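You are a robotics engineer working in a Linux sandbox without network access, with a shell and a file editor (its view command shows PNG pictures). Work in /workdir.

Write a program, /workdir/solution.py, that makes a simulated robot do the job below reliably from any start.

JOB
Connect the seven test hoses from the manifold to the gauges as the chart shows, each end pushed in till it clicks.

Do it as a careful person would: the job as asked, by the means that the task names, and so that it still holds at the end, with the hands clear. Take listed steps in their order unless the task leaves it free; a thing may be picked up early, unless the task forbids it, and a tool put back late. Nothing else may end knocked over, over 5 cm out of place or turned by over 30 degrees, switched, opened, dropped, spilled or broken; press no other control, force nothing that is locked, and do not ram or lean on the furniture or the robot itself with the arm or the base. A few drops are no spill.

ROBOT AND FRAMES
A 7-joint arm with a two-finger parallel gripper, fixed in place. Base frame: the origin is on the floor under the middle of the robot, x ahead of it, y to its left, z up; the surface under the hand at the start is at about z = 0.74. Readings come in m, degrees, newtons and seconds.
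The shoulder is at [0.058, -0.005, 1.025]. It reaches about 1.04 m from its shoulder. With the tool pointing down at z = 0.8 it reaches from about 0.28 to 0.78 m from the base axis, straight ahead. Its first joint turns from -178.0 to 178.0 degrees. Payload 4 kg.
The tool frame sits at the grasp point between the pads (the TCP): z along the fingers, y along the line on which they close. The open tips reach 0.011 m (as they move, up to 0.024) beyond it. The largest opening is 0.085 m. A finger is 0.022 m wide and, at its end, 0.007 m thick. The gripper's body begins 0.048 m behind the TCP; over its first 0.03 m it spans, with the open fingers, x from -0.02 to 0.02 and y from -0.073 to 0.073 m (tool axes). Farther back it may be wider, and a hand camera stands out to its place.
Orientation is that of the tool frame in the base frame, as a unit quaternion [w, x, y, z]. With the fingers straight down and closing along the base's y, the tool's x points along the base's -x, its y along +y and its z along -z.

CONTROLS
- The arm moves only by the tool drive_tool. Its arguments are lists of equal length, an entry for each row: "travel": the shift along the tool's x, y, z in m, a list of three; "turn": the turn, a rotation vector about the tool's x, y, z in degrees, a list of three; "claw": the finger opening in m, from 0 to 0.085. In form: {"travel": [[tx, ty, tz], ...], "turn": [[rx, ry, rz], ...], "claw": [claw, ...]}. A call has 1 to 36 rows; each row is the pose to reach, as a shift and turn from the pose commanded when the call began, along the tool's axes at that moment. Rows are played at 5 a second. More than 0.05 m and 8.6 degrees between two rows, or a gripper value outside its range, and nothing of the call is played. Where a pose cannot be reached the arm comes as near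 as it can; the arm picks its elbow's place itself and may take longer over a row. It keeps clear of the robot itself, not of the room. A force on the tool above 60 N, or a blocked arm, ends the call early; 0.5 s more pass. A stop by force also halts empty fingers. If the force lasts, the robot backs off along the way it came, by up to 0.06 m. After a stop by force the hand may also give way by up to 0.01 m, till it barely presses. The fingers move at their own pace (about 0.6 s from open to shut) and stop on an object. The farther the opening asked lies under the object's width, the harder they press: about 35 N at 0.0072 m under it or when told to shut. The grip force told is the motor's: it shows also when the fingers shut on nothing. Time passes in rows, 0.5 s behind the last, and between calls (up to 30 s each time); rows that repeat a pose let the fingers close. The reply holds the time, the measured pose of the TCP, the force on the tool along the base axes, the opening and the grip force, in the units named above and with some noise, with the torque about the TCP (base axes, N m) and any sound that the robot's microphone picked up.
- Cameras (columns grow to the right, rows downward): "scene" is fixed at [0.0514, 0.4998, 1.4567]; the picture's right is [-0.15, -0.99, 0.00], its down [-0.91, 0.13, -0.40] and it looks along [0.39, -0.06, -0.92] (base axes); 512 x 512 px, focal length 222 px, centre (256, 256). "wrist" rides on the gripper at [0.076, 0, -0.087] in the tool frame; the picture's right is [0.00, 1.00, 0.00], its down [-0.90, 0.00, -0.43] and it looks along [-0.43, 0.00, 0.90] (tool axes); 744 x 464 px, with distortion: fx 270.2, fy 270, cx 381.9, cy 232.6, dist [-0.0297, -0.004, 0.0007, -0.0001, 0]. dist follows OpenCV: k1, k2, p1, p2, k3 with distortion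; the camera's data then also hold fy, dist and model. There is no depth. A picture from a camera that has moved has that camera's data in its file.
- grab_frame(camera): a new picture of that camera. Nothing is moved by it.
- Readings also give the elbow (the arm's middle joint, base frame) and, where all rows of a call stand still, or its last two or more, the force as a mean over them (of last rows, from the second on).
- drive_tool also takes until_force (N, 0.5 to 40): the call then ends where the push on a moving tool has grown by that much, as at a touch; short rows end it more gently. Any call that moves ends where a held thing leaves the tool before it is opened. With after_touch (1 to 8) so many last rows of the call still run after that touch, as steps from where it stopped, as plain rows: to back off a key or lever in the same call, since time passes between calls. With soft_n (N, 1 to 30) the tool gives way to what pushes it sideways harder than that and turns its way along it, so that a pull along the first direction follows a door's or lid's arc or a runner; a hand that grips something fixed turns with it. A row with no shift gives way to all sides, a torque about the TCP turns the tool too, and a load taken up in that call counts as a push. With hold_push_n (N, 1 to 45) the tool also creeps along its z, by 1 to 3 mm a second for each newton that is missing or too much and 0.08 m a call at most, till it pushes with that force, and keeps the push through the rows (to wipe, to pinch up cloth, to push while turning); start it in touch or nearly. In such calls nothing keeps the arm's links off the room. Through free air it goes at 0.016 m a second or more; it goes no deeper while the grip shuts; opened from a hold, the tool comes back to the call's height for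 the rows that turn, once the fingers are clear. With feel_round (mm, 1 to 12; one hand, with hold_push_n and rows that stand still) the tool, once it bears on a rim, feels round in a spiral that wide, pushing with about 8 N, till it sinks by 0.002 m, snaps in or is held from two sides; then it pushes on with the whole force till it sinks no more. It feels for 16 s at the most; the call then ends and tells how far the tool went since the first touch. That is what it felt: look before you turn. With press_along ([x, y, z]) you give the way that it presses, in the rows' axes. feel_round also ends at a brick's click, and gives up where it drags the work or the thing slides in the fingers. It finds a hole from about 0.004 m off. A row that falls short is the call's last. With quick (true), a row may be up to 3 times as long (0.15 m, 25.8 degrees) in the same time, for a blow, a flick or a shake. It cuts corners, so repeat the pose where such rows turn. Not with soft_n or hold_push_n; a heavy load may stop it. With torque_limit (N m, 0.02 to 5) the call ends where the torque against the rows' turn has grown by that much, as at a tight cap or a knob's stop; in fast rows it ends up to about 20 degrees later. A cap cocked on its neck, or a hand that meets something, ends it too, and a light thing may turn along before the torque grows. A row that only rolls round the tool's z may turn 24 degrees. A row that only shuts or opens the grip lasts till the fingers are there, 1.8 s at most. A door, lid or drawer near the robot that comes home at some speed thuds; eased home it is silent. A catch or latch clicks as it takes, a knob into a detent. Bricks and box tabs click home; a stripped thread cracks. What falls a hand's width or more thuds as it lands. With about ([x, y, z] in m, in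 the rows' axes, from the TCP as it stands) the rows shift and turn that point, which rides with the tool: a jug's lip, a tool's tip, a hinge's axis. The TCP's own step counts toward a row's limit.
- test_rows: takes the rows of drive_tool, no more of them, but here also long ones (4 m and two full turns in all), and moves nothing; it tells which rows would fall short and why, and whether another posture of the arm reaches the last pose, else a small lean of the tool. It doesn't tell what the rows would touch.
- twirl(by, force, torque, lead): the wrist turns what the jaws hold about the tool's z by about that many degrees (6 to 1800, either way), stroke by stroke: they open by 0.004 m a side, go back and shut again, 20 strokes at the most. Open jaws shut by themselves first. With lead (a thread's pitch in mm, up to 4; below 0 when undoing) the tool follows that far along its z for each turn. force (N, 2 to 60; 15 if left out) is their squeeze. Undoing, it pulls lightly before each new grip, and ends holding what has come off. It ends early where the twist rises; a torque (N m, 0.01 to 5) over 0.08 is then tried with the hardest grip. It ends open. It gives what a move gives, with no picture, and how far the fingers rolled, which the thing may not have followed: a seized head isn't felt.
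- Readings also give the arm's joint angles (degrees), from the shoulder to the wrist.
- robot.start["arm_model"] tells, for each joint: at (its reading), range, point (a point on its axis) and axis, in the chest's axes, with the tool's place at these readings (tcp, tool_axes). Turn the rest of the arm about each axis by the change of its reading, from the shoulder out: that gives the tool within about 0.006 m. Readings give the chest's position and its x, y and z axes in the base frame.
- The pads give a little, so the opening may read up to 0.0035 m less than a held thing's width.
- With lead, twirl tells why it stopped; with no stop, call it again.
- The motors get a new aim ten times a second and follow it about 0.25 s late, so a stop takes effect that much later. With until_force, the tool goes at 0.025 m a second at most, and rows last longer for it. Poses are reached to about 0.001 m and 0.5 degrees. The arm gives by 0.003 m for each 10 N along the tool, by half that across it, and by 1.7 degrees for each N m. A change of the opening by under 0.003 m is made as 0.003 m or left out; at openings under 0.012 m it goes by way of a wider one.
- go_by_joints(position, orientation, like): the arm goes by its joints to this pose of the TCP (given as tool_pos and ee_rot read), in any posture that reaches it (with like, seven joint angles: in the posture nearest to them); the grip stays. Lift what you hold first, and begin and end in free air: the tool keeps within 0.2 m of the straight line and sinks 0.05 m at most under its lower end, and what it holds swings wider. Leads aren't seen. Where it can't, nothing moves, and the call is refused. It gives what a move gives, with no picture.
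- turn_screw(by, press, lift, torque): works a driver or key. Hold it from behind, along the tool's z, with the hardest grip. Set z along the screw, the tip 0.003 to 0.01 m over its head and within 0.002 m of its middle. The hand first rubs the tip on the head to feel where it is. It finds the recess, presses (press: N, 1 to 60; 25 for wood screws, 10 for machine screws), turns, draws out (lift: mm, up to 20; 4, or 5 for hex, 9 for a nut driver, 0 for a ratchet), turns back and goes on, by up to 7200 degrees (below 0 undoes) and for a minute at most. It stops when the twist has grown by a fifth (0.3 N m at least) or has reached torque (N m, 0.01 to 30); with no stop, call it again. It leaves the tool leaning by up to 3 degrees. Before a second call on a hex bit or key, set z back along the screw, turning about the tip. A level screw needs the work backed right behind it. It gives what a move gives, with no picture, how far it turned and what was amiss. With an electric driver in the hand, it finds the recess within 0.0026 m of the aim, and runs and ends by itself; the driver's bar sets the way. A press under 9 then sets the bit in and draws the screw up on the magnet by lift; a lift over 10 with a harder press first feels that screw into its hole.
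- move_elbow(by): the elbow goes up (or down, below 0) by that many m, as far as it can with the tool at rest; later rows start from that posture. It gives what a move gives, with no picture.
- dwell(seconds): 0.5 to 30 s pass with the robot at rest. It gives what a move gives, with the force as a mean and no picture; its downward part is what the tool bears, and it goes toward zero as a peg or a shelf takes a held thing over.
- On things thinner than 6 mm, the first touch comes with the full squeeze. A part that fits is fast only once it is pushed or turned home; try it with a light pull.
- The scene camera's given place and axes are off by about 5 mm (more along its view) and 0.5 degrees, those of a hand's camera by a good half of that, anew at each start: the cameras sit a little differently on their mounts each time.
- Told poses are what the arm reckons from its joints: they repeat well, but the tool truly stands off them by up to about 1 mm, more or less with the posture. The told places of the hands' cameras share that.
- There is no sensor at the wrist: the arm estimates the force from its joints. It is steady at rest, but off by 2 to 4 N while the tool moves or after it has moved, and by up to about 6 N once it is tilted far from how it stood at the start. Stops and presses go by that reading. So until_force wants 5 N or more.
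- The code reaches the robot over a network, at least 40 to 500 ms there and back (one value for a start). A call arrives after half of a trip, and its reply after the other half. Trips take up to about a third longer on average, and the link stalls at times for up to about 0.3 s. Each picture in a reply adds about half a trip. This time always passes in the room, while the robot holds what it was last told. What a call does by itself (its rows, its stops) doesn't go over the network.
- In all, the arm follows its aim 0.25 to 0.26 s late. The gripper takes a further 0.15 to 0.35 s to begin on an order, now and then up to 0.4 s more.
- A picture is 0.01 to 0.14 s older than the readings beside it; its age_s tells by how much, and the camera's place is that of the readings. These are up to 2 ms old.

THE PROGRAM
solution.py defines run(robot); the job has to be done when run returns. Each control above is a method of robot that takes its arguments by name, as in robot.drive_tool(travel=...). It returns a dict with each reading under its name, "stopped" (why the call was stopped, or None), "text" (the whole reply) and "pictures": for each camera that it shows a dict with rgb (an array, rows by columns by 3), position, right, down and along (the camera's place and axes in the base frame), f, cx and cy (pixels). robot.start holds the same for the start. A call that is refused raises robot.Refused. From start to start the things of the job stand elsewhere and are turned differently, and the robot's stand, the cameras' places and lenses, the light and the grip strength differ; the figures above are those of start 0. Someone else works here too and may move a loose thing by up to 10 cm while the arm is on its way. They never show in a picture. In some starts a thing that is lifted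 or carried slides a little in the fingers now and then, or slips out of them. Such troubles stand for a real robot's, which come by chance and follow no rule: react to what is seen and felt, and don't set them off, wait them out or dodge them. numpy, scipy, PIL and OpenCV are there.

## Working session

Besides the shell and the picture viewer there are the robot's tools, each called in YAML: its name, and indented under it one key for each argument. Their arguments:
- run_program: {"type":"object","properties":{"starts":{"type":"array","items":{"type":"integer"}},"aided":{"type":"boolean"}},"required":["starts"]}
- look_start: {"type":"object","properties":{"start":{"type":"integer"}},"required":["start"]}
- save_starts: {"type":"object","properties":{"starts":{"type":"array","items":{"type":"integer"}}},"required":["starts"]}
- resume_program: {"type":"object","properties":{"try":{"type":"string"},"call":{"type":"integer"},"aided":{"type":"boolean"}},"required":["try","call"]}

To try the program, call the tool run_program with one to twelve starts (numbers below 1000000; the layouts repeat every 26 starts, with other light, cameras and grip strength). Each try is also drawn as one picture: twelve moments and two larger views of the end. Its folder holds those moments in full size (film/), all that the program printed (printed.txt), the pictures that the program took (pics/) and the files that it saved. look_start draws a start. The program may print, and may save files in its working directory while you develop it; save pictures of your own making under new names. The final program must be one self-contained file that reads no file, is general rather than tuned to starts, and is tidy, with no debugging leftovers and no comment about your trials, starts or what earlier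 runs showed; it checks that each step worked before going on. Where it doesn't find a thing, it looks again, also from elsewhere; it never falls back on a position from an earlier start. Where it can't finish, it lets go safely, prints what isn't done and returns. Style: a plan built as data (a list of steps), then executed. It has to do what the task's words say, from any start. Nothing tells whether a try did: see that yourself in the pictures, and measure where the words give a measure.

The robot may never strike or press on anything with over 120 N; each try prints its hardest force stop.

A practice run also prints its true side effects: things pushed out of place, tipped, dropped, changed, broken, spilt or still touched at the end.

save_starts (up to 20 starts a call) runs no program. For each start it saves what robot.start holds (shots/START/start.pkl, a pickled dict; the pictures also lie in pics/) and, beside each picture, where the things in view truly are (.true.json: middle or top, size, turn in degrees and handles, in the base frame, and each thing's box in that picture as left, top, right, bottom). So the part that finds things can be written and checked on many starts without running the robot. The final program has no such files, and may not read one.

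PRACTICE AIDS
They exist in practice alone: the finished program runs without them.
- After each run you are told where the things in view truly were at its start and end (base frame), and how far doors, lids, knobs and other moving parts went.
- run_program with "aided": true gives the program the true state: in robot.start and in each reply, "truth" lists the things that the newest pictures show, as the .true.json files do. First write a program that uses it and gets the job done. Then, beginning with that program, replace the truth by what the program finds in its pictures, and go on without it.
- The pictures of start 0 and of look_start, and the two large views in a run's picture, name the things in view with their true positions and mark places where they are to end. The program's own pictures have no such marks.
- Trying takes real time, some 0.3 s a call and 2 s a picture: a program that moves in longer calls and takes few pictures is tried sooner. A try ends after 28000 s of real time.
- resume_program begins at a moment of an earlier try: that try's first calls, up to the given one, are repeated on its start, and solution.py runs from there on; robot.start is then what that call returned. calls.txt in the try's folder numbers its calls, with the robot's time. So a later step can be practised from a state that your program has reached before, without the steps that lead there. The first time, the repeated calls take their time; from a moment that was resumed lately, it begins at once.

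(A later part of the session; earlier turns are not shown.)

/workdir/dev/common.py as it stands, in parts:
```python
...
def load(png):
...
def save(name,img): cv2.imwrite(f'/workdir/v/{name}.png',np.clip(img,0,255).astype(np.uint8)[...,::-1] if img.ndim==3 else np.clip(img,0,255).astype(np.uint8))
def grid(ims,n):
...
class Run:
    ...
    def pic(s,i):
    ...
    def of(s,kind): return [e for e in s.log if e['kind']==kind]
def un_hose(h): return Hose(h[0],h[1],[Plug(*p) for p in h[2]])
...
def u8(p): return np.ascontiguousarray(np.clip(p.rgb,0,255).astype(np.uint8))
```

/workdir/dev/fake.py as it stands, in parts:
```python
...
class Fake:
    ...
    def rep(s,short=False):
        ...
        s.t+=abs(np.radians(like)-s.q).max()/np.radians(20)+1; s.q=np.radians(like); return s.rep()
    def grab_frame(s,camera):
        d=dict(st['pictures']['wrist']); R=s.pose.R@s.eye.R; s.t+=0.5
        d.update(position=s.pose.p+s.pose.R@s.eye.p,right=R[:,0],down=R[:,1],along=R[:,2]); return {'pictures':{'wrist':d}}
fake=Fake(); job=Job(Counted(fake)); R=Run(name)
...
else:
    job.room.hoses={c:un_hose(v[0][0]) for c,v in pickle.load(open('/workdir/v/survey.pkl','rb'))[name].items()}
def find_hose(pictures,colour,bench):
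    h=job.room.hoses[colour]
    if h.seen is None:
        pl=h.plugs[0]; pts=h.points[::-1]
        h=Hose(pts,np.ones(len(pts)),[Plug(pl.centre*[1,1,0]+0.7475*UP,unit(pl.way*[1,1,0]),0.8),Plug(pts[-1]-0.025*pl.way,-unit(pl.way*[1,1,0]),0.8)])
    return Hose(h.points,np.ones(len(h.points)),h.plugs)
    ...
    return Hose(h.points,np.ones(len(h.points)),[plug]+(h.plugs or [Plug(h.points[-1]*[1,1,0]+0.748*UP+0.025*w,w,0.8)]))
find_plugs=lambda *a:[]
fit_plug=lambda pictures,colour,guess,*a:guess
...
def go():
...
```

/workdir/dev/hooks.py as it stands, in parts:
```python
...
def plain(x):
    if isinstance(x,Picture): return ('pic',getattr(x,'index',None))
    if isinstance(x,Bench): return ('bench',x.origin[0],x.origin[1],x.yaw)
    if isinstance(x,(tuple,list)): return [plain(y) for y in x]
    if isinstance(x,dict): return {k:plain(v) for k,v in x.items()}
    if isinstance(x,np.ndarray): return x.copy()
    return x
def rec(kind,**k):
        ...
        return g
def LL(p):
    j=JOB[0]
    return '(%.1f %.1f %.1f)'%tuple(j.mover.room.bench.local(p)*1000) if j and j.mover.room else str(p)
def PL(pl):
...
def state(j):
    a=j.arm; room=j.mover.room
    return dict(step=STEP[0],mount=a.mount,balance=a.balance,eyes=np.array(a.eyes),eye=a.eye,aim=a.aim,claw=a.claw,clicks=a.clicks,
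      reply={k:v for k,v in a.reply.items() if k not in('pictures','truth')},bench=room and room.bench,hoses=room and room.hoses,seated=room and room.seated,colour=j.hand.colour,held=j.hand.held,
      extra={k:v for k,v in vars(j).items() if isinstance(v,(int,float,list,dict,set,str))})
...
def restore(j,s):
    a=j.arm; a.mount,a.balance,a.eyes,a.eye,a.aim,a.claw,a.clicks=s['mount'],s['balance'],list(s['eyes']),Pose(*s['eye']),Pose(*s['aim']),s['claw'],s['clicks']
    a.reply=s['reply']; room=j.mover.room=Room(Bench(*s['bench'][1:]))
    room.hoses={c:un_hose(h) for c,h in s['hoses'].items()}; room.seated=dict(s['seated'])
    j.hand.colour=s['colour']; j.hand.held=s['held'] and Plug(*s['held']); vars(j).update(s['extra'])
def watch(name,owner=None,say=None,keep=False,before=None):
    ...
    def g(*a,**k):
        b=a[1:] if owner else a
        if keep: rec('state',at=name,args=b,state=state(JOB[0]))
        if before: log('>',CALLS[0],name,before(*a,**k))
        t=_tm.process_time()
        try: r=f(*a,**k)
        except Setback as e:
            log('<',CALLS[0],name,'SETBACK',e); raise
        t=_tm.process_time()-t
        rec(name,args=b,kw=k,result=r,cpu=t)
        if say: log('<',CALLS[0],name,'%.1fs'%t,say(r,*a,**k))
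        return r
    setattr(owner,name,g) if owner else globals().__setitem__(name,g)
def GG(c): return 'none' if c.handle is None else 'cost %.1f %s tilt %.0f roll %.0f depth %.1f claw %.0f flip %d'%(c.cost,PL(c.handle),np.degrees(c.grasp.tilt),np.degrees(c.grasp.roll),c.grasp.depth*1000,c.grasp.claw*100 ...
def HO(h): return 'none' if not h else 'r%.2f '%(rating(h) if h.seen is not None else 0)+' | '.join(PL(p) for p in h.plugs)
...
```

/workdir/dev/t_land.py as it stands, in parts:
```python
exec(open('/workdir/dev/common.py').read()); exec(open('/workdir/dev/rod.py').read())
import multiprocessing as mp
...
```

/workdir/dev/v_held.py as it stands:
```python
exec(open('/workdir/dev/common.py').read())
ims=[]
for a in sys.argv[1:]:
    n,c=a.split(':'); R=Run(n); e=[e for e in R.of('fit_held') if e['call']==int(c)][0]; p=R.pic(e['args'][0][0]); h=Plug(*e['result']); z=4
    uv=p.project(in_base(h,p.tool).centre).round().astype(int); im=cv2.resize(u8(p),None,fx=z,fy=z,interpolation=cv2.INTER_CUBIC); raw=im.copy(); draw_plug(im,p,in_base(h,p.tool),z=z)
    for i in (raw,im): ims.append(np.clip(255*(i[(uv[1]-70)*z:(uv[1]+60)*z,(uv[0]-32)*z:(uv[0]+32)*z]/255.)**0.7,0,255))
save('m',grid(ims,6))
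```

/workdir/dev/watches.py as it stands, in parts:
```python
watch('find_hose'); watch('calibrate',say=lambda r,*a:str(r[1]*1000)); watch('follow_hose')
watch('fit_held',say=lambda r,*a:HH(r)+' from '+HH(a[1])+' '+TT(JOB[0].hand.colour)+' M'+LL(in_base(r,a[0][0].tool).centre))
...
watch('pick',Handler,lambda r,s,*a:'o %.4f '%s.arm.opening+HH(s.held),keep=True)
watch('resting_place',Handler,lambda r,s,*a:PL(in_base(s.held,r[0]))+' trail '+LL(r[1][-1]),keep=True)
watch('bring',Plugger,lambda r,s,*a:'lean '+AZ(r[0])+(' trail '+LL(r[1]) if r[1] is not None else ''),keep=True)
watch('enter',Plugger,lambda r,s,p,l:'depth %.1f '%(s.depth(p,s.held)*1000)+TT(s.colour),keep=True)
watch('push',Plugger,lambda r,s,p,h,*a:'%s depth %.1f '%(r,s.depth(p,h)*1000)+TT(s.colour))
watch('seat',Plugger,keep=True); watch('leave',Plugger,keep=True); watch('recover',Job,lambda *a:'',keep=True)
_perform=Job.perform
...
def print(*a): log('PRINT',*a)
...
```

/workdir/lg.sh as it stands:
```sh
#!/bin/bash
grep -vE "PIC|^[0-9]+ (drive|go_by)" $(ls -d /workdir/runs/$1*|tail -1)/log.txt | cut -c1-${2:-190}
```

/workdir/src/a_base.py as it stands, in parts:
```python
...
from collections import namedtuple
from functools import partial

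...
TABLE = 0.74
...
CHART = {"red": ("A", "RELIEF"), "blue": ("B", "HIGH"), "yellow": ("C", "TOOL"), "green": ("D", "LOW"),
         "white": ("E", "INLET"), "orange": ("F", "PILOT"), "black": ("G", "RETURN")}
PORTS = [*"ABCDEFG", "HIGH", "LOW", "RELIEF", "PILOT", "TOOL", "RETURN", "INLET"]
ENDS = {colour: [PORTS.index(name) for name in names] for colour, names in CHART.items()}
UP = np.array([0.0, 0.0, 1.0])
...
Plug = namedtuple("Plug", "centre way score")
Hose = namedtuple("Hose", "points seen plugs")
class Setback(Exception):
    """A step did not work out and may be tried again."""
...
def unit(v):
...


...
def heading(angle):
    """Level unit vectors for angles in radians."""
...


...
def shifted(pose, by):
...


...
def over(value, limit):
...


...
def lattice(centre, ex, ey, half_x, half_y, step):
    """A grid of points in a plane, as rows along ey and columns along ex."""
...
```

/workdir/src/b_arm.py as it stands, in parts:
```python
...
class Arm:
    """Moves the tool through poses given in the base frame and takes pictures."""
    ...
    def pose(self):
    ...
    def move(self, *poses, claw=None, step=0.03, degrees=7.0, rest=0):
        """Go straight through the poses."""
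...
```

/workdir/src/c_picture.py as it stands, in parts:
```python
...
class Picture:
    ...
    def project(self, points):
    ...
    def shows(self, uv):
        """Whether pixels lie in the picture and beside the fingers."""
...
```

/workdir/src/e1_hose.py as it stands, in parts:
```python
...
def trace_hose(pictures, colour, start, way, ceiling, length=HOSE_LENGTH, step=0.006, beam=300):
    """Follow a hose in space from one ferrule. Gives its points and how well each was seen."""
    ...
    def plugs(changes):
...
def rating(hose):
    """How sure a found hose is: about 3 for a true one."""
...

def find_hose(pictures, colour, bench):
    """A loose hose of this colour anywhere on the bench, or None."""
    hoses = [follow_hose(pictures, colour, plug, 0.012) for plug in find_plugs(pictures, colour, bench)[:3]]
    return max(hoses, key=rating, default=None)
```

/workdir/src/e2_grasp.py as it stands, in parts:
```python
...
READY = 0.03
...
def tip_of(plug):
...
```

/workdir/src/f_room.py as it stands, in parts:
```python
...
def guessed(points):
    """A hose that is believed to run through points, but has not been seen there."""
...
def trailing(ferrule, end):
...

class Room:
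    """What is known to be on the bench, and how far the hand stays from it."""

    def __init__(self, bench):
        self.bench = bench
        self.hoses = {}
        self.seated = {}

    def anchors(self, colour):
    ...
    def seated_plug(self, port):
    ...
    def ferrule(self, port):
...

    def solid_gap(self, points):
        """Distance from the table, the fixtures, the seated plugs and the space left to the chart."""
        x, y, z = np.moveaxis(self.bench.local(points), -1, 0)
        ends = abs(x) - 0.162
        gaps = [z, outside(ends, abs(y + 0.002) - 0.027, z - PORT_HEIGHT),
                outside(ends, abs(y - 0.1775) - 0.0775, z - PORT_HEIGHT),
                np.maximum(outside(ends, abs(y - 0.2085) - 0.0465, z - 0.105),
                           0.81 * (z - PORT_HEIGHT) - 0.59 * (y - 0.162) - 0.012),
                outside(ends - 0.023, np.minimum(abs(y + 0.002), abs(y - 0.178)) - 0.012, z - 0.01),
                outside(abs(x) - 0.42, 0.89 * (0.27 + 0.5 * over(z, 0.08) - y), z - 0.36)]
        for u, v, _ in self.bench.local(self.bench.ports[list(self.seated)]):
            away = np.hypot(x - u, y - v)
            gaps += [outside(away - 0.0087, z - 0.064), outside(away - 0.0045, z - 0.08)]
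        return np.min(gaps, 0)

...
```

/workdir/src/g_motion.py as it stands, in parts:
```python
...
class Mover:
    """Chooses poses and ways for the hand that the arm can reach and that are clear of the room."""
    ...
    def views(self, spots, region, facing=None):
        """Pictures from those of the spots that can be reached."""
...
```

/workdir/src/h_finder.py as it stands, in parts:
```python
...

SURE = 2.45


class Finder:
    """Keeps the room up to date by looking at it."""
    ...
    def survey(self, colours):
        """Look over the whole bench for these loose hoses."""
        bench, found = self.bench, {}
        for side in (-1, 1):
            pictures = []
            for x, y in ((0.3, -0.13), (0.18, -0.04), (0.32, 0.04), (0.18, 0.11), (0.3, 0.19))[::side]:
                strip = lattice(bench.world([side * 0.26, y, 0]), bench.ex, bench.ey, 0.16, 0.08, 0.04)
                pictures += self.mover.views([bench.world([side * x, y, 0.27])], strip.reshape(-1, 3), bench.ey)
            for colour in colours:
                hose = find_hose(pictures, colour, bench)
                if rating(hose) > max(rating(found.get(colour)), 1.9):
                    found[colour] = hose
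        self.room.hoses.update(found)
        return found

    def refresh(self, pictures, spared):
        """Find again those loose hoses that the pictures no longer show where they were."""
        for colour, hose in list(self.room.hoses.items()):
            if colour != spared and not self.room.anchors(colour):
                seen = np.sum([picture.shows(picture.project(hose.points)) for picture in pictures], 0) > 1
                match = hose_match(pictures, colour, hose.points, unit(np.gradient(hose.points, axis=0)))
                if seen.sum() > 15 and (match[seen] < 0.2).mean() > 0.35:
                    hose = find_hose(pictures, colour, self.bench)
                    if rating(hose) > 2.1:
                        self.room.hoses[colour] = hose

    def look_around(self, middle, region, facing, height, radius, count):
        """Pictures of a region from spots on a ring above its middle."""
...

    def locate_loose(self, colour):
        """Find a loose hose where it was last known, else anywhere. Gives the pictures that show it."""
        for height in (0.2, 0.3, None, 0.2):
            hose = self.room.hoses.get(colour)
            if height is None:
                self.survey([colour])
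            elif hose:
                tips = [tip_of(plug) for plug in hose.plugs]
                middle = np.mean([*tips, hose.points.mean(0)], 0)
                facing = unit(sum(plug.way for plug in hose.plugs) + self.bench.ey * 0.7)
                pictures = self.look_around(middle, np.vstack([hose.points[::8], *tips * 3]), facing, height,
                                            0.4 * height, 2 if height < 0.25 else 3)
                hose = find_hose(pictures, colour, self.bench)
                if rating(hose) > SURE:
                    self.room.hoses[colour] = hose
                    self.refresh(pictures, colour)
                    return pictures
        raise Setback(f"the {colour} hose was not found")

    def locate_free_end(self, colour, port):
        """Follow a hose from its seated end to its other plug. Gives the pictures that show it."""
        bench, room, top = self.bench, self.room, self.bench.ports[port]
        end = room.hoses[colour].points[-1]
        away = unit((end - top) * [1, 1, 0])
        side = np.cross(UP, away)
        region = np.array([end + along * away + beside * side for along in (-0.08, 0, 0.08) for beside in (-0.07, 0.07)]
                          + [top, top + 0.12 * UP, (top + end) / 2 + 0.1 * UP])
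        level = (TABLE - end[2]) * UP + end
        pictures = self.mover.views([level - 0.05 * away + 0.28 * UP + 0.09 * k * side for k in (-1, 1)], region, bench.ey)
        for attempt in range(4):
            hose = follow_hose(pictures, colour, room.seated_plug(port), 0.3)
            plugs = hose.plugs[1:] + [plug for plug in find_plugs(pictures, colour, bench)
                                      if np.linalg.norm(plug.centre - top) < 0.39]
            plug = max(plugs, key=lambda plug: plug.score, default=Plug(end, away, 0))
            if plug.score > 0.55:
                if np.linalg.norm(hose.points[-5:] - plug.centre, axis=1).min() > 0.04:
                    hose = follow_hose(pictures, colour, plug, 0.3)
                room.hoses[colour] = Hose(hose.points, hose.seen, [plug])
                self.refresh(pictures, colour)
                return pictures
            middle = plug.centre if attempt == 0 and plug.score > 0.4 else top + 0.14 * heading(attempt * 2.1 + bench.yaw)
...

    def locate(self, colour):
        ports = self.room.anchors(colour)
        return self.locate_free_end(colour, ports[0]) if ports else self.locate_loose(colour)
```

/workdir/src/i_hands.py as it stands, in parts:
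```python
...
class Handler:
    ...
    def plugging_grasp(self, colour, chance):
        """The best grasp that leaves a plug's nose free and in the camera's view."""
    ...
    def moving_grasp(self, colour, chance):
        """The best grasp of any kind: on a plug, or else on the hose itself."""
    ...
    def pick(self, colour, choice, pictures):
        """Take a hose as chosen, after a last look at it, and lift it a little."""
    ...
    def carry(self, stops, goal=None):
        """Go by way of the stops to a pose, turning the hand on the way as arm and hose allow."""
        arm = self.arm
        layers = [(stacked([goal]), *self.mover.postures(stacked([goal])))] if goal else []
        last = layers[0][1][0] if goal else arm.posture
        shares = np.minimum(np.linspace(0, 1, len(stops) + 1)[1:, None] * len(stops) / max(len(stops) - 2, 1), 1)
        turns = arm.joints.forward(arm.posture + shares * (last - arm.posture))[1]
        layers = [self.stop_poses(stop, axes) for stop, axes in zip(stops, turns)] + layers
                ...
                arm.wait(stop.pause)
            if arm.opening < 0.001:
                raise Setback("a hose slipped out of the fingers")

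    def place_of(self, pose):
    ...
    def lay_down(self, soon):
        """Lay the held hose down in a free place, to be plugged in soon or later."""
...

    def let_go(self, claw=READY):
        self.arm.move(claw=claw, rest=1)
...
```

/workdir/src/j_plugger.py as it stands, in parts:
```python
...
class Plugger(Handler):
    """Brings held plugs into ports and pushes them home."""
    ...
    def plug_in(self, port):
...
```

```bash
cd /workdir && export OMP_NUM_THREADS=1 OPENBLAS_NUM_THREADS=1 && cat > dev/t_cross.py <<'E'
exec(open('/workdir/dev/common.py').read())
S=pickle.load(open('v/survey.pkl','rb')); ims=[]
def line(h):
    a=[h.plugs[0].centre+s*h.plugs[0].way for s in np.arange(0.02,-0.02,-0.006)]
    b=[h.plugs[1].centre+s*h.plugs[1].way for s in np.arange(-0.016,0.024,0.006)] if len(h.plugs)>1 else []
    return np.vstack([a,h.points]+([b] if b else [])),np.r_[np.ones(len(a)),h.seen,np.ones(len(b))]
for n,out in S.items():
    R=Run(n)
    H={c:un_hose(v[0][0]) for c,v in out.items() if v[0][0]}; PI={c:v[0][1] for c,v in out.items()}
    print(n,' '.join('%s %.2f/%s'%(c[:3],h.seen.mean(),','.join('%.2f'%p.score for p in h.plugs)) for c,h in H.items()))
    for a in H:
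        for b in H:
            if a<b:
                A,sa=line(H[a]);B,sb=line(H[b])
                D=np.linalg.norm((A[:,None]-B)[...,:2],axis=-1)
                lab,k=ndimage.label(D<0.0075,np.ones((3,3)))
                for m in range(1,k+1):
                    i,j=np.unravel_index(np.where(lab==m,D,9).argmin(),D.shape)
                    print('   ',a,b,i,j,'n',(lab==m).sum(),'d %.1f'%(D[i,j]*1000),'z %.1f %.1f'%((A[max(i-2,0):i+3,2].mean()-TABLE)*1000,(B[max(j-2,0):j+3,2].mean()-TABLE)*1000),'seen %.2f %.2f'%(sa[max(i-1,0):i+2].min(),sb[max(j-1,0):j+2].min()))
                    P=[R.pic(q) for q in PI[a]]; p=min(P,key=lambda p:np.linalg.norm(p.position-A[i])+9*(~p.shows(p.project(A[i]))))
                    uv=p.project(A[i]); im=cv2.getRectSubPix(u8(p),(36,36),tuple(map(float,uv))); im=cv2.resize(im,None,fx=4,fy=4,interpolation=cv2.INTER_CUBIC); cv2.putText(im,n[9:]+' %s%s %d'%(a[0],b[0],i),(2,12),0,0.45,(255,0,255),1); ims.append(im)
save('m',grid(ims,8))
E
python3 dev/t_cross.py
```

```text
015_start2 whi 0.73/0.65,0.66 bla 0.54/0.69,0.63 yel 0.74/0.83,0.83 ora 0.79/0.81,0.79 red 0.79/0.76,0.73 gre 0.75/0.81,0.86 blu 0.75/0.78,0.76
    black red 31 29 n 9 d 1.3 z 8.6 4.1 seen 0.64 0.37Traceback (most recent call last):
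  File "/workdir/dev/t_cross.py", line 20, in <module>
    P=[R.pic(q) for q in PI[a]]; p=min(P,key=lambda p:np.linalg.norm(p.position-A[i])+9*(~p.shows(p.project(A[i]))))
                                   ~~~^^^^^^^^^^^^^^^^^^^^^^^^^^^^^^^^^^^^^^^^^^^^^^^^^^^^^^^^^^^^^^^^^^^^^^^^^^^^^^
  File "/workdir/dev/t_cross.py", line 20, in <lambda>
    P=[R.pic(q) for q in PI[a]]; p=min(P,key=lambda p:np.linalg.norm(p.position-A[i])+9*(~p.shows(p.project(A[i]))))
                                                                                          ~~~~~~~^^^^^^^^^^^^^^^^^
  File "/workdir/src/c_picture.py", line 53, in shows
    return sample(self.clear, uv) > 0.99
           ~~~~~~^^^^^^^^^^^^^^^^
  File "/workdir/src/c_picture.py", line 9, in sample
    return values.reshape(-1, *image.shape[2:])[:len(flat)].reshape(*uv.shape[:-1], *image.shape[2:])
           ~~~~~~~~~~~~~~~~~~~~~~~~~~~~~~~~~~~~~~~~~~~~~~~~~~~~~~~~^^^^^^^^^^^^^^^^^^^^^^^^^^^^^^^^^^
TypeError: reshape() takes exactly 1 argument (0 given)
```

```bash
cd /workdir && export OMP_NUM_THREADS=1 OPENBLAS_NUM_THREADS=1 && sed -i 's/\.reshape(\*uv.shape\[:-1\], \*image.shape\[2:\])$/.reshape(uv.shape[:-1] + image.shape[2:])/' src/c_picture.py && sed -n 9p src/c_picture.py && python3 dev/t_cross.py
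```

```text
    return values.reshape(-1, *image.shape[2:])[:len(flat)].reshape(uv.shape[:-1] + image.shape[2:])
015_start2 whi 0.73/0.65,0.66 bla 0.54/0.69,0.63 yel 0.74/0.83,0.83 ora 0.79/0.81,0.79 red 0.79/0.76,0.73 gre 0.75/0.81,0.86 blu 0.75/0.78,0.76
    black red 31 29 n 9 d 1.3 z 8.6 4.1 seen 0.64 0.37
    black red 48 18 n 7 d 1.1 z 3.4 6.7 seen 0.01 0.73
015_start15 whi 0.76/0.68,0.70 bla 0.59/0.60,0.54 yel 0.62/0.80,0.72 ora 0.76/0.75,0.84 red 0.72/0.82,0.79 gre 0.70/0.80,0.80 blu 0.76/0.74,0.73
016_start0 whi 0.79/0.79,0.77 bla 0.63/0.65,0.74 yel 0.69/0.80,0.79 ora 0.75/0.84,0.89 red 0.76/0.80,0.85 gre 0.72/0.78,0.83 blu 0.71/0.65,0.69
    red white 14 0 n 1 d 7.1 z 4.5 6.5 seen 0.76 1.00
    red white 30 55 n 5 d 5.6 z 2.6 3.8 seen 0.77 0.77
    red white 40 17 n 7 d 2.3 z 2.3 7.7 seen 0.16 0.80
    green orange 22 37 n 3 d 6.5 z 2.2 4.6 seen 0.77 0.77
    green orange 48 28 n 7 d 0.2 z 5.8 8.5 seen 0.01 0.82
    green orange 58 48 n 7 d 1.3 z 3.0 3.0 seen 0.69 0.02
016_start6 whi 0.70/0.73,0.77 bla 0.58/0.64,0.62 yel 0.72/0.75,0.79 ora 0.75/0.80,0.77 red 0.79/0.76,0.76 gre 0.75/0.80,0.72 blu 0.74/0.70,0.71
    red white 26 70 n 1 d 6.0 z 4.1 7.1 seen 0.71 1.00
    green orange 41 39 n 8 d 1.3 z 3.8 5.6 seen 0.77 0.02
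    green orange 52 22 n 7 d 0.9 z 5.9 7.5 seen 0.02 0.77
016_start12 whi 0.72/0.69,0.68 bla 0.53/0.52,0.63 yel 0.74/0.78,0.87 ora 0.78/0.84,0.79 red 0.79/0.80,0.76 gre 0.70/0.82,0.82 blu 0.73/0.81,0.83
    black yellow 3 22 n 14 d 1.7 z 6.2 13.4 seen 1.00 0.73
    black yellow 57 34 n 4 d 3.5 z 2.5 9.7 seen 0.04 0.47
    black yellow 70 51 n 2 d 5.5 z 6.3 4.6 seen 1.00 0.77
    blue orange 28 62 n 3 d 6.4 z 4.3 6.9 seen 0.73 0.82
    blue orange 37 13 n 6 d 1.9 z 4.1 8.2 seen 0.01 0.81
    blue orange 51 0 n 1 d 7.3 z 2.9 6.2 seen 0.70 1.00
016_start18 whi 0.74/0.76,0.73 bla 0.58/0.70,0.40 yel 0.74/0.90,0.81 ora 0.78/0.81,0.86 red 0.79/0.75,0.76 gre 0.77/0.77,0.82 blu 0.78/0.76,0.70
    black red 16 19 n 7 d 1.2 z 7.3 4.2 seen 0.55 0.50
    black red 31 40 n 9 d 2.0 z 6.0 5.4 seen 0.02 0.77
    black red 40 33 n 5 d 5.9 z 5.8 7.9 seen 0.69 0.74
    green orange 70 52 n 2 d 5.2 z 6.2 4.6 seen 1.00 0.56
016_start20 whi 0.75/0.66,0.69 bla 0.53/0.60,0.64 yel 0.72/0.81,0.80 ora 0.78/0.79,0.76 red 0.80/0.76,0.84 gre 0.71/0.82,0.77 blu 0.77/0.74,0.77
016_start23 whi 0.72/0.68,0.69 bla 0.58/0.72,0.66 yel 0.69/0.77,0.79 ora 0.66/0.77,0.77 red 0.80/0.80,0.79 gre 0.72/0.86,0.85 blu 0.76/0.74,0.78
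    red white 44 70 n 1 d 5.3 z 4.2 6.4 seen 0.77 1.00
    blue orange 0 15 n 5 d 1.3 z 6.6 12.3 seen 1.00 0.34
016_start25 whi 0.72/0.67,0.68 bla 0.65/0.71,0.59 yel 0.73/0.74,0.73 ora 0.78/0.80,0.79 red 0.76/0.79,0.81 gre 0.74/0.78,0.79 blu 0.72/0.68,0.68
    black red 7 46 n 8 d 2.7 z 8.6 3.5 seen 0.65 0.02
    black red 17 33 n 6 d 1.4 z 6.3 3.3 seen 0.46 0.55
```

View /workdir/v/m.png

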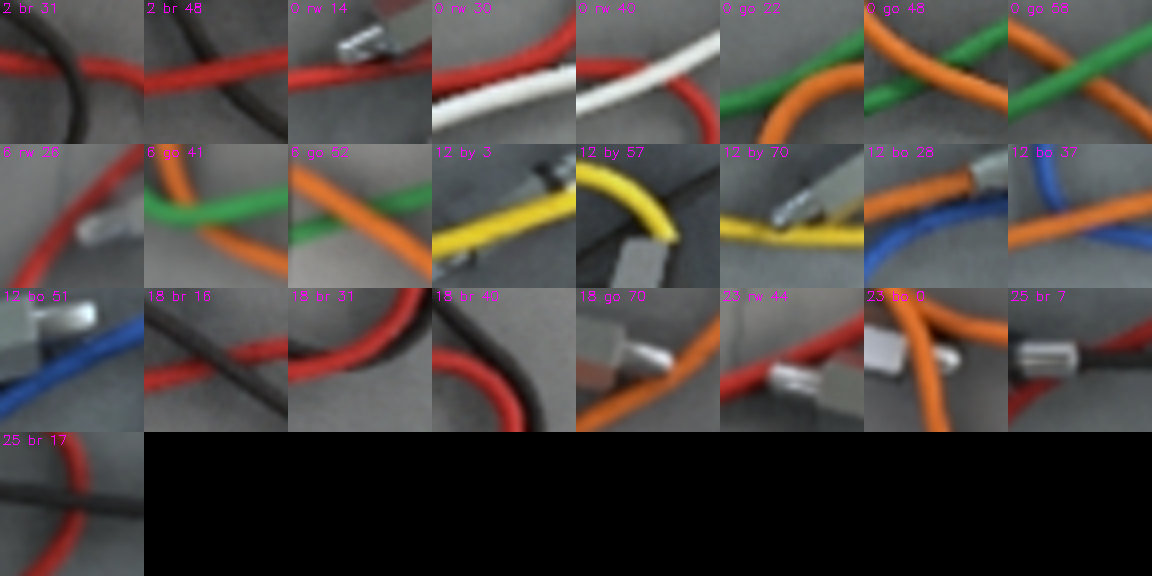

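```bash
cd /workdir && python3 - <<'E'
import re
s=open('src/h_finder.py').read()
s=s.replace("SURE = 2.45\n",'''SURE = 2.15


def trimmed(hose):
    """A hose less the plugs that are in doubt."""
    return hose._replace(plugs=[plug for plug in hose.plugs if plug.score > 0.5])


def end_rating(hose, ferrule):
    """How sure the free plug of a hose that leaves a seated ferrule is: about 1.2 for a true one."""
    joined = np.linalg.norm(hose.points[:6] - ferrule, axis=1).min() < 0.035
    return sum(plug.score + 0.5 * hose.seen[-22:].mean() + 0.1 * joined for plug in hose.plugs)
''')
s=s.replace("        self.room.hoses.update(found)\n","        self.room.hoses.update({colour: trimmed(hose) for colour, hose in found.items()})\n")
s=s.replace("""                    if rating(hose) > 2.1:
                        self.room.hoses[colour] = hose
""","""                    if rating(hose) > SURE:
                        self.room.hoses[colour] = trimmed(hose)
""")
a=s.index("    def locate_loose"); b=s.index("    def locate(self")
s=s[:a]+'''    def locate_loose(self, colour):
        """Find a loose hose where it was last known, else anywhere. Gives the pictures that show it."""
        room, bench = self.room, self.bench
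        for height, sure, ceiling in ((0.2, SURE, 0.012), (0.3, SURE, 0.08), (None, None, None), (0.22, 1.75, 0.08)):
            hose = room.hoses.get(colour)
            if height is None:
                self.survey([colour])
            elif hose:
                tips = [tip_of(plug) for plug in hose.plugs]
                middle = np.mean([*tips, hose.points.mean(0)], 0)
                facing = unit(sum(plug.way for plug in hose.plugs) + 0.7 * bench.ey)
                region = np.vstack([hose.points[::8], *tips * 3])
                if not tips:
                    height, region = height + 0.05, np.vstack([region + 0.06 * heading(k * np.pi / 2) for k in range(4)])
                pictures = self.look_around(middle, region, facing, height, 0.4 * height, 2 if height < 0.27 else 3)
                hose = find_hose(pictures, colour, bench, ceiling)
                if rating(hose) > 1.75:
                    room.hoses[colour] = trimmed(hose)
                if rating(hose) > sure:
                    self.refresh(pictures, colour)
                    return pictures
        raise Setback(f"the {colour} hose was not found")

    def free_ends(self, pictures, colour, port):
        """The ways in which a hose may run from its seated end: as traced from there, and from each plug in sight."""
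        hose = follow_hose(pictures, colour, self.room.seated_plug(port), 0.3)
        hoses = [hose._replace(plugs=hose.plugs[1:])]
        for plug in find_plugs(pictures, colour, self.bench)[:2]:
            if np.linalg.norm(plug.centre - self.bench.ports[port]) < 0.39:
                points, seen = trace_hose(pictures, colour, plug.centre - 0.025 * plug.way, -plug.way, 0.3)
                hoses.append(Hose(points[::-1], seen[::-1], [plug]))
        return hoses

    def locate_free_end(self, colour, port):
        """Follow a hose from its seated end to its other plug. Gives the pictures that show it."""
        bench, room, top = self.bench, self.room, self.bench.ports[port]
        end = room.hoses[colour].points[-1]
        away = unit((end - top) * [1, 1, 0])
        side = np.cross(UP, away)
        region = np.array([end + along * away + beside * side for along in (-0.08, 0, 0.08) for beside in (-0.07, 0.07)]
                          + [top, top + 0.12 * UP, (top + end) / 2 + 0.1 * UP])
        level = (TABLE - end[2]) * UP + end
        pictures = self.mover.views([level - 0.03 * away + 0.26 * UP + 0.09 * k * side for k in (-1, 1)], region, bench.ey)
        for attempt in range(4):
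            hoses = self.free_ends(pictures, colour, port)
            hose = max(hoses, key=partial(end_rating, ferrule=room.ferrule(port)))
            if end_rating(hose, room.ferrule(port)) > 0.87 and trimmed(hose).plugs:
                break
            rooted = hoses[0].seen[:25].mean() > 0.35
            hose = hoses[0]._replace(plugs=[])
            if attempt == 3 and not rooted:
                raise Setback(f"the free end of the {colour} hose was not found")
            if attempt < 3:
                middle = hose.points[-3] if rooted else top + 0.14 * heading(attempt * 2.1 + bench.yaw)
                region = lattice(middle, bench.ex, bench.ey, 0.08, 0.08, 0.08).reshape(-1, 3)
                height = 0.22 + 0.04 * attempt if rooted else 0.36
                pictures = pictures[-4:] + self.look_around(middle, region, heading(bench.yaw + attempt), height, 0.09, 2)
        room.hoses[colour] = hose
        self.refresh(pictures, colour)
        return pictures

'''+s[b:]
open('src/h_finder.py','w').write(s)

s=open('src/e1_hose.py').read()
s=s.replace('def find_hose(pictures, colour, bench):','def find_hose(pictures, colour, bench, ceiling=0.012):').replace("follow_hose(pictures, colour, plug, 0.012) for plug in find_plugs","follow_hose(pictures, colour, plug, ceiling) for plug in find_plugs")
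open('src/e1_hose.py','w').write(s)

s=open('src/f_room.py').read()
s=s.replace('''class Room:''','''def outline(hose):
    """The points of a hose and its plugs, and how well each showed."""
    plugs = [plug.centre + along * plug.way for plug in hose.plugs for along in np.arange(-0.018, 0.025, 0.006)]
    return np.vstack([hose.points, *plugs]), np.r_[hose.seen, np.full(len(plugs), 0.5)]


def crossings(upper, lower):
    """How many more times one hose passes over another than under it."""
    (a, a_seen), (b, b_seen) = outline(upper), outline(lower)
    apart = np.linalg.norm((a[:, None] - b)[..., :2], axis=-1)
    places, count = ndimage.label(apart < 0.0075, np.ones((3, 3)))
    total = 0
    for i, j in ndimage.minimum_position(apart, places, range(1, count + 1)):
        if apart[i, j] < 0.0043:
            here, there = slice(max(i - 1, 0), i + 2), slice(max(j - 1, 0), j + 2)
            total += np.sign(125 * (a[here, 2].mean() - b[there, 2].mean()) + a_seen[here].min() - b_seen[there].min())
    return total


class Room:''')
s=s.replace('''    def solid_gap(self, points):''','''    def hindering(self, colour):
        """The loose hoses that lie on this one, or where it is to go."""
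        route = np.linspace(*self.bench.ports[ENDS[colour]], 20)
        own = self.hoses.get(colour)
        return [name for name, hose in self.hoses.items() if name != colour and not self.anchors(name)
                and (own and hose.plugs and crossings(hose, own) > 0
                     or np.linalg.norm((outline(hose)[0][:, None] - route)[..., :2], axis=-1).min() < 0.035)]

    def solid_gap(self, points):''')
open('src/f_room.py','w').write(s)

s=open('src/i_hands.py').read()
s=s.replace('''            if arm.opening < 0.001:
                raise Setback("a hose slipped out of the fingers")
''','''            if arm.opening < 0.001:
                raise Setback("a hose slipped out of the fingers")
''')
s=s.replace('''    def let_go(self, claw=READY):''','''    def give_up(self):
        """Open the fingers on a hose that cannot be laid down, and note where it is to be looked for."""
        room, below = self.room, self.arm.pose.p * [1, 1, 0] + TABLE * UP
        for port in room.anchors(self.colour)[:1]:
            room.hoses[self.colour] = trailing(room.ferrule(port), below)
        if not room.anchors(self.colour):
            room.hoses[self.colour] = guessed(below + 0.07 * heading(np.linspace(0, 2 * np.pi, 40)))
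        self.let_go()

    def let_go(self, claw=READY):''')
open('src/i_hands.py','w').write(s)
E
cat > src/k_job.py <<'E'
# ---------------------------------------------------------------- the job

Step = namedtuple("Step", "title action tries")


def gauge_orders():
    """All orders of the hoses in which the gauges that are connected always stand in one unbroken run."""
    colours = sorted(CHART, key=lambda colour: ENDS[colour][1])
    orders = []
    for sides in product((0, -1), repeat=len(colours) - 1):
        rest = list(colours)
        orders.append(([rest.pop(side) for side in sides] + rest)[::-1])
    return orders


class Job:
    def __init__(self, robot):
        self.arm = Arm(robot)
        self.mover = Mover(self.arm)
        self.finder = Finder(self.mover)
        self.hand = Plugger(self.mover)
        self.setbacks = 0

    @property
    def room(self):
        return self.mover.room

    def shift(self, colour, pictures, soon):
        """Move a hose to a place where it can be taken well. Tells whether it could be got hold of."""
        choice = self.hand.moving_grasp(colour, self.setbacks)
        if choice.cost > 4 + 2 * self.setbacks:
            return False
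        self.hand.pick(colour, choice, pictures)
        self.hand.lay_down(soon)
        return True

    def clear_way(self, colour):
        """Lay aside the hoses that hinder this one."""
        for other in self.room.hindering(colour) if not self.room.anchors(colour) else []:
            pictures = self.finder.locate(other)
            if other in self.room.hindering(colour) and not self.shift(other, pictures, False):
                raise Setback(f"the {other} hose cannot be taken")

    def connect(self, colour, port):
        """Take a free plug of a hose and push it home in a port."""
        for shifts in range(3):
            if port in self.room.seated:
                return
            pictures = self.finder.locate(colour)
            choice = self.hand.plugging_grasp(colour, self.setbacks)
            if choice.cost < 3 + 2 * shifts or not self.shift(colour, pictures, True):
                if not np.isfinite(choice.cost):
                    break
                self.hand.pick(colour, choice, pictures)
                return self.hand.plug_in(port)
        raise Setback(f"no plug of the {colour} hose can be taken")

    def recover(self):
        """Get the hand free and into the open after a setback."""
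        arm, hand = self.arm, self.hand
        for action in ("lay down", "open", "rise"):
            try:
                if action == "lay down" and hand.held and arm.opening > 0.001 and arm.claw == 0:
                    arm.move(shifted(arm.pose, 0.03 * UP))
                    hand.lay_down(True)
                elif action == "open":
                    hand.give_up() if hand.held else hand.let_go()
                elif action == "rise":
                    arm.move(shifted(arm.aim, over(TABLE + 0.13, arm.aim.p[2]) * UP))
            except Setback:
                continue

    def preparation(self):
        return [Step("find the bench", self.finder.find_bench, 3),
                Step("find the hoses", partial(self.finder.survey, CHART), 2)]

    def connections(self):
        """The steps for all hoses, in the order that needs the fewest of them laid aside."""
        hindering = {colour: self.room.hindering(colour) for colour in CHART}
        order = min(gauge_orders(), key=lambda order: len(
            {other for k, colour in enumerate(order) for other in hindering[colour] if other in order[k:]}))
        steps = []
        for colour in order:
            steps.append(Step(f"clear the way for the {colour} hose", partial(self.clear_way, colour), 2))
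            steps += [Step(f"plug the {colour} hose into {PORTS[port]}", partial(self.connect, colour, port), 5)
                      for port in ENDS[colour]]
        return steps

    def perform(self, step):
        """Try a step till it has worked. Tells whether it has."""
        for self.setbacks in range(step.tries):
            try:
                step.action()
                return True
            except Setback as setback:
                print(f"{step.title}: {setback}")
                self.recover()
        return False


def run(robot):
    job = Job(robot)
    for step in job.preparation():
        if not job.perform(step):
            print(f"Not done: could not {step.title}.")
            return
    for step in job.connections():
        if not job.perform(step):
            print(f"Not done: could not {step.title}.")


E
sed -i 's/^from functools import partial/from functools import partial\nfrom itertools import product/' src/a_base.py
python3 - <<'E'
s=open('/workdir/dev/hooks.py').read()
s=s.replace("colour=j.hand.colour,held=j.hand.held,","colour=j.hand.colour,held=j.hand.held,along=j.hand.along,")
s=s.replace("j.hand.colour=s['colour'];","j.hand.along=s.get('along'); j.hand.colour=s['colour'];")
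s=s.replace("def LL(p):","def LB(p): return '(%.0f %.0f %.0f)'%tuple(np.array(p)*1000)\ndef LL(p):")
open('/workdir/dev/hooks.py','w').write(s)
s=open('/workdir/dev/watches.py').read()
s=s.replace("' trail '+LL(r[1]) if","' land '+LB(r[1]) if").replace("' trail '+LL(r[1][-1])","' end '+LL(r[1])")
s=s.replace("watch('follow_hose')","watch('follow_hose'); watch('free_ends',Finder,lambda r,s,P,c,p:' || '.join('%.2f sn%.2f %s'%(end_rating(h,s.room.ferrule(p)),h.seen.mean(),' '.join(PL(q) for q in h.plugs)) for h in r))")
s=s.replace("c.grasp.claw*1000,c.grasp.flip)","c.grasp.claw*1000,c.grasp.flip)+(' along %.2f'%c.along if c.along else '')")
s=s.replace("watch('seat',Plugger","watch('carry',Handler,before=lambda s,stops,*a:' '.join(LB(t.place)+'h'*t.hanging for t in stops)); watch('connections',Job,lambda r,s:str({c:s.room.hindering(c) for c in CHART if s.room.hindering(c)})+' '+' '.join(t.title.split()[-2] for t in r[::3]))\nwatch('seat',Plugger")
s=s.replace("    if isinstance(x,np.ndarray): return x.copy()","    if isinstance(x,np.ndarray): return x.copy()")
s=s.replace("rec(name,args=b,kw=k,result=r,cpu=t)","rec(name,args=b,kw=k,result=r if name!='connections' else [t.title for t in r],cpu=t)")
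open('/workdir/dev/watches.py','w').write(s)
s=open('/workdir/dev/fake.py').read()
s=s.replace("    def grab_frame","    def dwell(s,seconds): s.t+=seconds; return s.rep()\n    def grab_frame")
a=s.index("def find_hose"); b=s.index("find_plugs=")
s=s[:a]+'''def find_hose(pictures,colour,bench,*a):
    h=job.room.hoses[colour]
    if not h.plugs:
        w=unit((h.points[-1]-h.points[0])*[1,1,0]); c=h.points[-1]*[1,1,0]+0.7475*UP; pts=np.linspace(c-0.025*w,c-0.25*w,57)
        h=Hose(pts,np.ones(len(pts)),[Plug(c,w,0.8),Plug(pts[-1]-0.025*w,-w,0.8)])
    return Hose(h.points,np.ones(len(h.points)),h.plugs)
def follow_hose(pictures,colour,plug,ceiling):
    h=job.room.hoses[colour]; w=unit((h.points[-1]-h.points[0])*[1,1,0])
    return Hose(h.points,np.ones(len(h.points)),[plug]+(h.plugs or [Plug(h.points[-1]*[1,1,0]+0.748*UP+0.025*w,w,0.8)]))
'''+s[b:]
open('/workdir/dev/fake.py','w').write(s)
E
export OMP_NUM_THREADS=1 OPENBLAS_NUM_THREADS=1
python3 - <<'E'
exec(open('/workdir/dev/common.py').read())
for o in gauge_orders()[:3]+gauge_orders()[-1:]: print(o)
E
(time python3 dev/fake.py 016_start0) 2>&1 | tail -5; grep -vE "PIC|^[0-9]+ (drive|go_by|dwell)|fit_held|push|enter" /tmp/fake016_start0/log.txt | cut -c1-200 | head -70
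```

```text
['white', 'black', 'yellow', 'orange', 'red', 'green', 'blue']
['black', 'white', 'yellow', 'orange', 'red', 'green', 'blue']
['black', 'yellow', 'white', 'orange', 'red', 'green', 'blue']
['blue', 'green', 'red', 'orange', 'yellow', 'black', 'white']
seated 14 t 1266.0 calls 637

real	0m14.122s
user	0m13.865s
sys	0m0.228s
< 2 connections 0.0s {'red': ['white']} white black yellow orange red green blue
===== 2 t=1 clear the way for the white hose
===== 2 t=1 plug the white hose into E
< 6 locate 0.1s white 2 pics r3.56 (250.5 -75.3 7.4) az-162 el-4 s0.79 | (262.8 -109.6 6.8) az-164 el-2 s0.77 
< 6 plugging_grasp 0.1s cost 1.6 (262.8 -109.6 6.8) az-164 el-2 s0.77 tilt 50 roll 0 depth 5.8 claw 23 flip 1
< 12 pick 0.0s o 0.0176 [-3.9  0.  23.8] pitch 40.0 yaw -0.0 0.77
> 12 carry (263 -110 202) (263 -80 35)h (235 -9 25)h (235 -9 -20)h (121 -4 205)
< 19 bring 0.2s lean 170 land (235 -9 9)
===== 36 t=56 plug the white hose into INLET
< 41 free_ends 0.0s 1.40 sn1.00 (259.7 -10.5 8.0) az-3 el0 s0.80
< 41 locate 0.1s white 2 pics r2.80 (259.7 -10.5 8.0) az-3 el0 s0.80 
< 41 plugging_grasp 0.0s cost inf (259.7 -10.5 8.0) az-3 el0 s0.80 tilt 50 roll 0 depth 4.0 claw 28 flip 1
< 41 moving_grasp 0.1s cost 0.5 (259.7 -10.5 8.0) az-3 el0 s0.80 tilt 20 roll 0 depth 6.0 claw 23 flip 1
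< 47 pick 0.0s o 0.0176 [ 1.1 -0.  22.4] pitch 70.0 yaw 0.0 0.80
< 47 resting_place 0.2s (280.0 110.0 11.5) az30 el0 s0.80 end (210.7 70.0 7.5)
> 47 carry (217 -80 160) (131 -60 260) (139 0 260) (233 110 160)
< 60 free_ends 0.0s 1.40 sn1.00 (302.6 120.6 8.0) az25 el0 s0.80
< 60 locate 0.1s white 2 pics r2.80 (302.6 120.6 8.0) az25 el0 s0.80 
< 60 plugging_grasp 0.1s cost 2.4 (302.6 120.6 8.0) az25 el0 s0.80 tilt 50 roll 0 depth 5.8 claw 28 flip 1
< 66 pick 0.0s o 0.0176 [-3.9 -0.  23.8] pitch 40.0 yaw 0.0 0.80
> 66 carry (251 121 160) (148 0 260) (45 -20 295) (104 84 275) (135 130 200)
< 72 bring 0.2s lean -180
===== 89 t=164 clear the way for the black hose
===== 89 t=164 plug the black hose into G
< 95 locate 0.2s black 2 pics r3.39 (191.5 67.2 5.6) az169 el2 s0.65 | (186.3 26.8 6.2) az171 el1 s0.74 
< 95 plugging_grasp 0.1s cost 0.7 (191.5 67.2 5.6) az169 el2 s0.65 tilt 50 roll 0 depth 4.0 claw 28 flip 1
< 101 pick 0.0s o 0.0176 [-5.3  0.  25. ] pitch 40.0 yaw 0.0 0.65
> 101 carry (191 67 202) (250 67 35)h (325 11 25)h (325 11 -20)h (211 4 205)
< 108 bring 0.2s lean -120 land (325 11 9)
===== 125 t=226 plug the black hose into RETURN
< 129 free_ends 0.0s 1.40 sn1.00 (349.7 12.0 8.0) az3 el0 s0.80
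< 129 locate 0.2s black 2 pics r2.80 (349.7 12.0 8.0) az3 el0 s0.80 
< 129 plugging_grasp 0.1s cost 2.6 (349.7 12.0 8.0) az3 el0 s0.80 tilt 50 roll 0 depth 5.8 claw 28 flip 1
< 135 pick 0.0s o 0.0176 [-3.9 -0.  23.8] pitch 40.0 yaw 0.0 0.80
> 135 carry (307 12 160) (221 0 260) (135 -20 295) (106 85 275) (90 130 200)
< 141 bring 0.2s lean -170
===== 158 t=295 clear the way for the yellow hose
===== 158 t=295 plug the yellow hose into C
< 164 locate 0.2s yellow 2 pics r3.59 (222.7 155.9 8.2) az-170 el1 s0.80 | (215.8 195.4 7.9) az-170 el2 s0.79 
< 164 plugging_grasp 0.0s cost inf (222.7 155.9 8.2) az-170 el1 s0.80 tilt 50 roll 0 depth 4.0 claw 28 flip 1
< 164 moving_grasp 0.1s cost 0.0 (222.7 155.9 8.2) az-170 el1 s0.80 tilt 0 roll 0 depth 6.0 claw 28 flip -1
< 170 pick 0.0s o 0.0176 [-1.   0.  18.4] pitch -90.0 yaw 0.0 0.80
< 170 resting_place 0.2s (240.0 140.0 11.5) az135 el0 s0.80 end (430.1 -50.1 7.5)
> 170 carry (223 156 202) (250 156 35)h (340 53 35)h (430 -50 25)h (430 -50 -20)h (316 64 165)
< 185 locate 0.1s yellow 2 pics r3.60 (240.0 140.0 7.5) az135 el0 s0.80 | (434.5 -54.5 7.5) az-45 el0 s0.80 
< 185 plugging_grasp 0.1s cost 0.1 (240.0 140.0 7.5) az135 el0 s0.80 tilt 50 roll 0 depth 5.8 claw 28 flip 1
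< 191 pick 0.0s o 0.0176 [-3.9 -0.  23.8] pitch 40.0 yaw -0.0 0.80
> 191 carry (240 140 202) (250 140 35)h (245 30 35)h (240 -80 35)h (80 -80 35)h (-80 -80 35)h (-240 -80 35)h (-257 -34 25)h (-257 -34 -20)h (-130 -14 205)
< 203 bring 0.3s lean -30 land (-257 -34 9)
===== 220 t=414 plug the yellow hose into TOOL
< 225 free_ends 0.0s 1.40 sn1.00 (-281.9 -38.4 8.0) az-171 el0 s0.80
< 225 locate 0.2s yellow 2 pics r2.80 (-281.9 -38.4 8.0) az-171 el0 s0.80 
< 225 plugging_grasp 0.0s cost inf (-281.9 -38.4 8.0) az-171 el0 s0.80 tilt 50 roll 0 depth 4.0 claw 28 flip 1
< 225 moving_grasp 0.1s cost 0.0 (-281.9 -38.4 8.0) az-171 el0 s0.80 tilt 0 roll 0 depth 6.0 claw 28 flip 1
< 231 pick 0.0s o 0.0176 [ 1.   0.  18.4] pitch 90.0 yaw -0.0 0.80
< 231 resting_place 0.2s (-320.0 -40.0 11.5) az-180 el0 s0.80 end (-240.0 -40.0 7.5)
> 231 carry (-235 -80 160) (-140 -60 260) (-155 -60 260) (-265 -80 160)
< 243 free_ends 0.0s 1.40 sn1.00 (-344.7 -43.6 8.0) az-172 el0 s0.80
< 243 locate 0.1s yellow 2 pics r2.80 (-344.7 -43.6 8.0) az-172 el0 s0.80 
< 243 plugging_grasp 0.1s cost 2.5 (-344.7 -43.6 8.0) az-172 el0 s0.80 tilt 46 roll 0 depth 5.8 claw 28 flip 1
< 250 pick 0.0s o 0.0176 [-3.2 -0.  24.2] pitch 44.0 yaw 0.0 0.80
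> 250 carry (-285 -80 160) (-165 -60 260) (-45 -20 295) (13 85 275) (45 130 200)
< 256 bring 0.1s lean -170
===== 273 t=521 clear the way for the orange hose
===== 273 t=521 plug the orange hose into F
< 277 locate 0.1s orange 2 pics r3.73 (-213.4 -13.5 6.4) az-29 el-1 s0.84 | (-192.5 21.7 6.5) az-27 el1 s0.89 
< 277 plugging_grasp 0.0s cost inf (-213.4 -13.5 6.4) az-29 el-1 s0.84 tilt 50 roll 0 depth 4.0 claw 28 flip 1
< 277 moving_grasp 0.1s cost 1.0 (-213.4 -13.5 6.4) az-29 el-1 s0.84 tilt 0 roll 0 depth 3.0 claw 28 flip 1
< 283 pick 0.0s o 0.0176 [ 1.   0.  21.4] pitch 90.0 yaw -0.0 0.84
< 283 resting_place 0.1s (240.0 140.0 11.5) az135 el0 s0.84 end (430.1 -50.1 7.5)
```

```bash
cd /workdir && for r in 022_start0 022_start15 022_start14; do ./lg.sh $r 230 | grep -E "fit_held|=====|enter"; done
```

```text
===== 2 t=1 find the bench
===== 13 t=27 find the hoses
===== 33 t=81 plug the white hose into E
< 51 fit_held 0.3s [-4.   0.2 24.7] pitch 38.5 yaw 0.2 0.77 from [-3.4  0.1 23.9] pitch 40.0 yaw 0.2 0.76 T(45.3 0.3 79.0) tilt 1 M(45.4 -0.0 78.9)
< 53 fit_held 0.3s [-4.5  0.2 25.5] pitch 38.9 yaw -0.4 0.82 from [-4.   0.2 24.7] pitch 38.5 yaw 0.2 0.77 T(45.3 0.3 72.0) tilt 1 M(46.0 -0.4 72.0)
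< 56 enter 0.6s depth 3.4 T(44.6 -0.4 64.0) tilt 1
===== 73 t=170 plug the white hose into INLET
< 92 fit_held 0.2s [-3.9  0.2 24.6] pitch 40.3 yaw 2.4 0.72 from [-4.   1.  23.6] pitch 40.2 yaw -0.1 0.74 T(135.9 128.9 78.0) tilt 3 M(135.6 128.7 78.0)
< 94 fit_held 0.2s [-4.5  0.3 25.3] pitch 41.0 yaw 2.7 0.79 from [-3.9  0.2 24.6] pitch 40.3 yaw 2.4 0.72 T(135.9 130.4 71.0) tilt 1 M(135.4 130.2 71.3)
< 98 enter 0.5s depth 4.0 T(134.5 130.4 63.0) tilt 2
===== 117 t=255 plug the black hose into G
< 137 fit_held 0.2s [-2.8 -0.  23.1] pitch 50.2 yaw -0.4 0.74 from [-3.1 -0.  24.1] pitch 40.1 yaw -0.0 0.75  M(134.2 -0.7 79.5)
< 139 fit_held 0.3s [-2.7  0.  22.9] pitch 50.8 yaw -0.5 0.73 from [-2.8 -0.  23.1] pitch 50.2 yaw -0.4 0.74  M(134.3 -0.4 71.8)
< 149 enter 0.6s depth 2.9 
===== 167 t=342 plug the black hose into RETURN
< 185 fit_held 0.2s [-1.2  0.  20.8] pitch 49.0 yaw 1.5 0.79 from [-1.   1.4 21.2] pitch 39.5 yaw 0.0 0.73  M(89.8 128.6 79.1)
< 187 fit_held 0.2s [-1.4 -0.  21. ] pitch 50.2 yaw 1.4 0.81 from [-1.2  0.  20.8] pitch 49.0 yaw 1.5 0.79  M(89.8 129.6 72.0)
< 191 enter 0.6s depth 2.9 
===== 2 t=1 find the bench
===== 13 t=30 find the hoses
===== 33 t=86 plug the white hose into E
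< 51 fit_held 0.3s [-4.7  0.  24.2] pitch 40.3 yaw 0.6 0.80 from [-4.3  0.1 23.9] pitch 40.1 yaw -0.2 0.75 T(44.8 -0.2 80.0) tilt 1 M(45.5 0.0 79.4)
< 53 fit_held 0.2s [-4.9  0.  24.6] pitch 40.7 yaw 0.5 0.79 from [-4.7  0.  24.2] pitch 40.3 yaw 0.6 0.80 T(44.8 0.8 72.0) tilt 0 M(45.6 0.6 71.7)
< 57 enter 0.6s depth 3.7 T(43.8 -0.2 64.0) tilt 3
===== 79 t=184 plug the white hose into INLET
< 98 fit_held 0.2s [-6.7 -0.1 27.7] pitch 35.6 yaw 0.4 0.70 from [-6.5 -0.1 25.9] pitch 40.1 yaw -0.3 0.78 T(135.4 130.1 79.0) tilt 4 M(136.3 130.7 78.1)
< 100 fit_held 0.2s [-6.6 -0.2 27.8] pitch 36.0 yaw 1.7 0.71 from [-6.7 -0.1 27.7] pitch 35.6 yaw 0.4 0.70 T(133.4 130.1 73.0) tilt 1 M(134.4 130.3 71.8)
< 103 enter 0.5s depth 4.3 T(134.4 130.1 64.0) tilt 0
===== 121 t=265 plug the black hose into G
< 244 fit_held 0.3s [-3.4 -0.2 25.5] pitch 52.5 yaw 0.8 0.60 from [-4.3  0.3 26. ] pitch 44.2 yaw 0.3 0.65 T(134.8 -0.9 79.0) tilt 1 M(134.7 -0.6 78.4)
< 246 fit_held 0.3s [-3.2 -0.  25.4] pitch 53.0 yaw 1.1 0.71 from [-3.4 -0.2 25.5] pitch 52.5 yaw 0.8 0.60 T(134.8 0.1 73.0) tilt 10 M(135.3 -0.1 72.4)
< 265 fit_held 0.3s [-2.8  0.3 25.1] pitch 54.3 yaw 2.7 0.69 from [-3.2 -0.  25.4] pitch 53.0 yaw 1.1 0.71 T(134.8 1.1 69.0) tilt 10 M(134.4 0.7 68.2)
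< 285 enter 1.0s depth 3.7 T(133.8 -2.9 64.0) tilt 9
===== 2 t=1 find the bench
===== 13 t=19 find the hoses
===== 33 t=68 plug the white hose into E
< 51 fit_held 0.2s [-3.5  0.2 24.6] pitch 39.9 yaw -0.1 0.64 from [-3.5 -0.9 23.7] pitch 39.8 yaw -0.2 0.76 T(45.1 1.3 78.0) tilt 2 M(46.3 0.6 78.0)
< 53 fit_held 0.2s [-3.6  0.2 24.8] pitch 40.2 yaw 0.1 0.64 from [-3.5  0.2 24.6] pitch 39.9 yaw -0.1 0.64 T(43.7 -0.1 72.0) tilt 2 M(45.0 -0.9 72.0)
< 57 enter 0.5s depth 3.8 T(44.4 0.6 63.0) tilt 2
===== 78 t=152 plug the white hose into INLET
===== FAILED plug the white hose into INLET
```

```bash
cd /workdir && export OMP_NUM_THREADS=1 OPENBLAS_NUM_THREADS=1 && python3 dev/v_held.py 022_start0:53 022_start0:139 022_start15:246 022_start15:100 022_start14:53 022_start0:187
```

```text
(no output)
```

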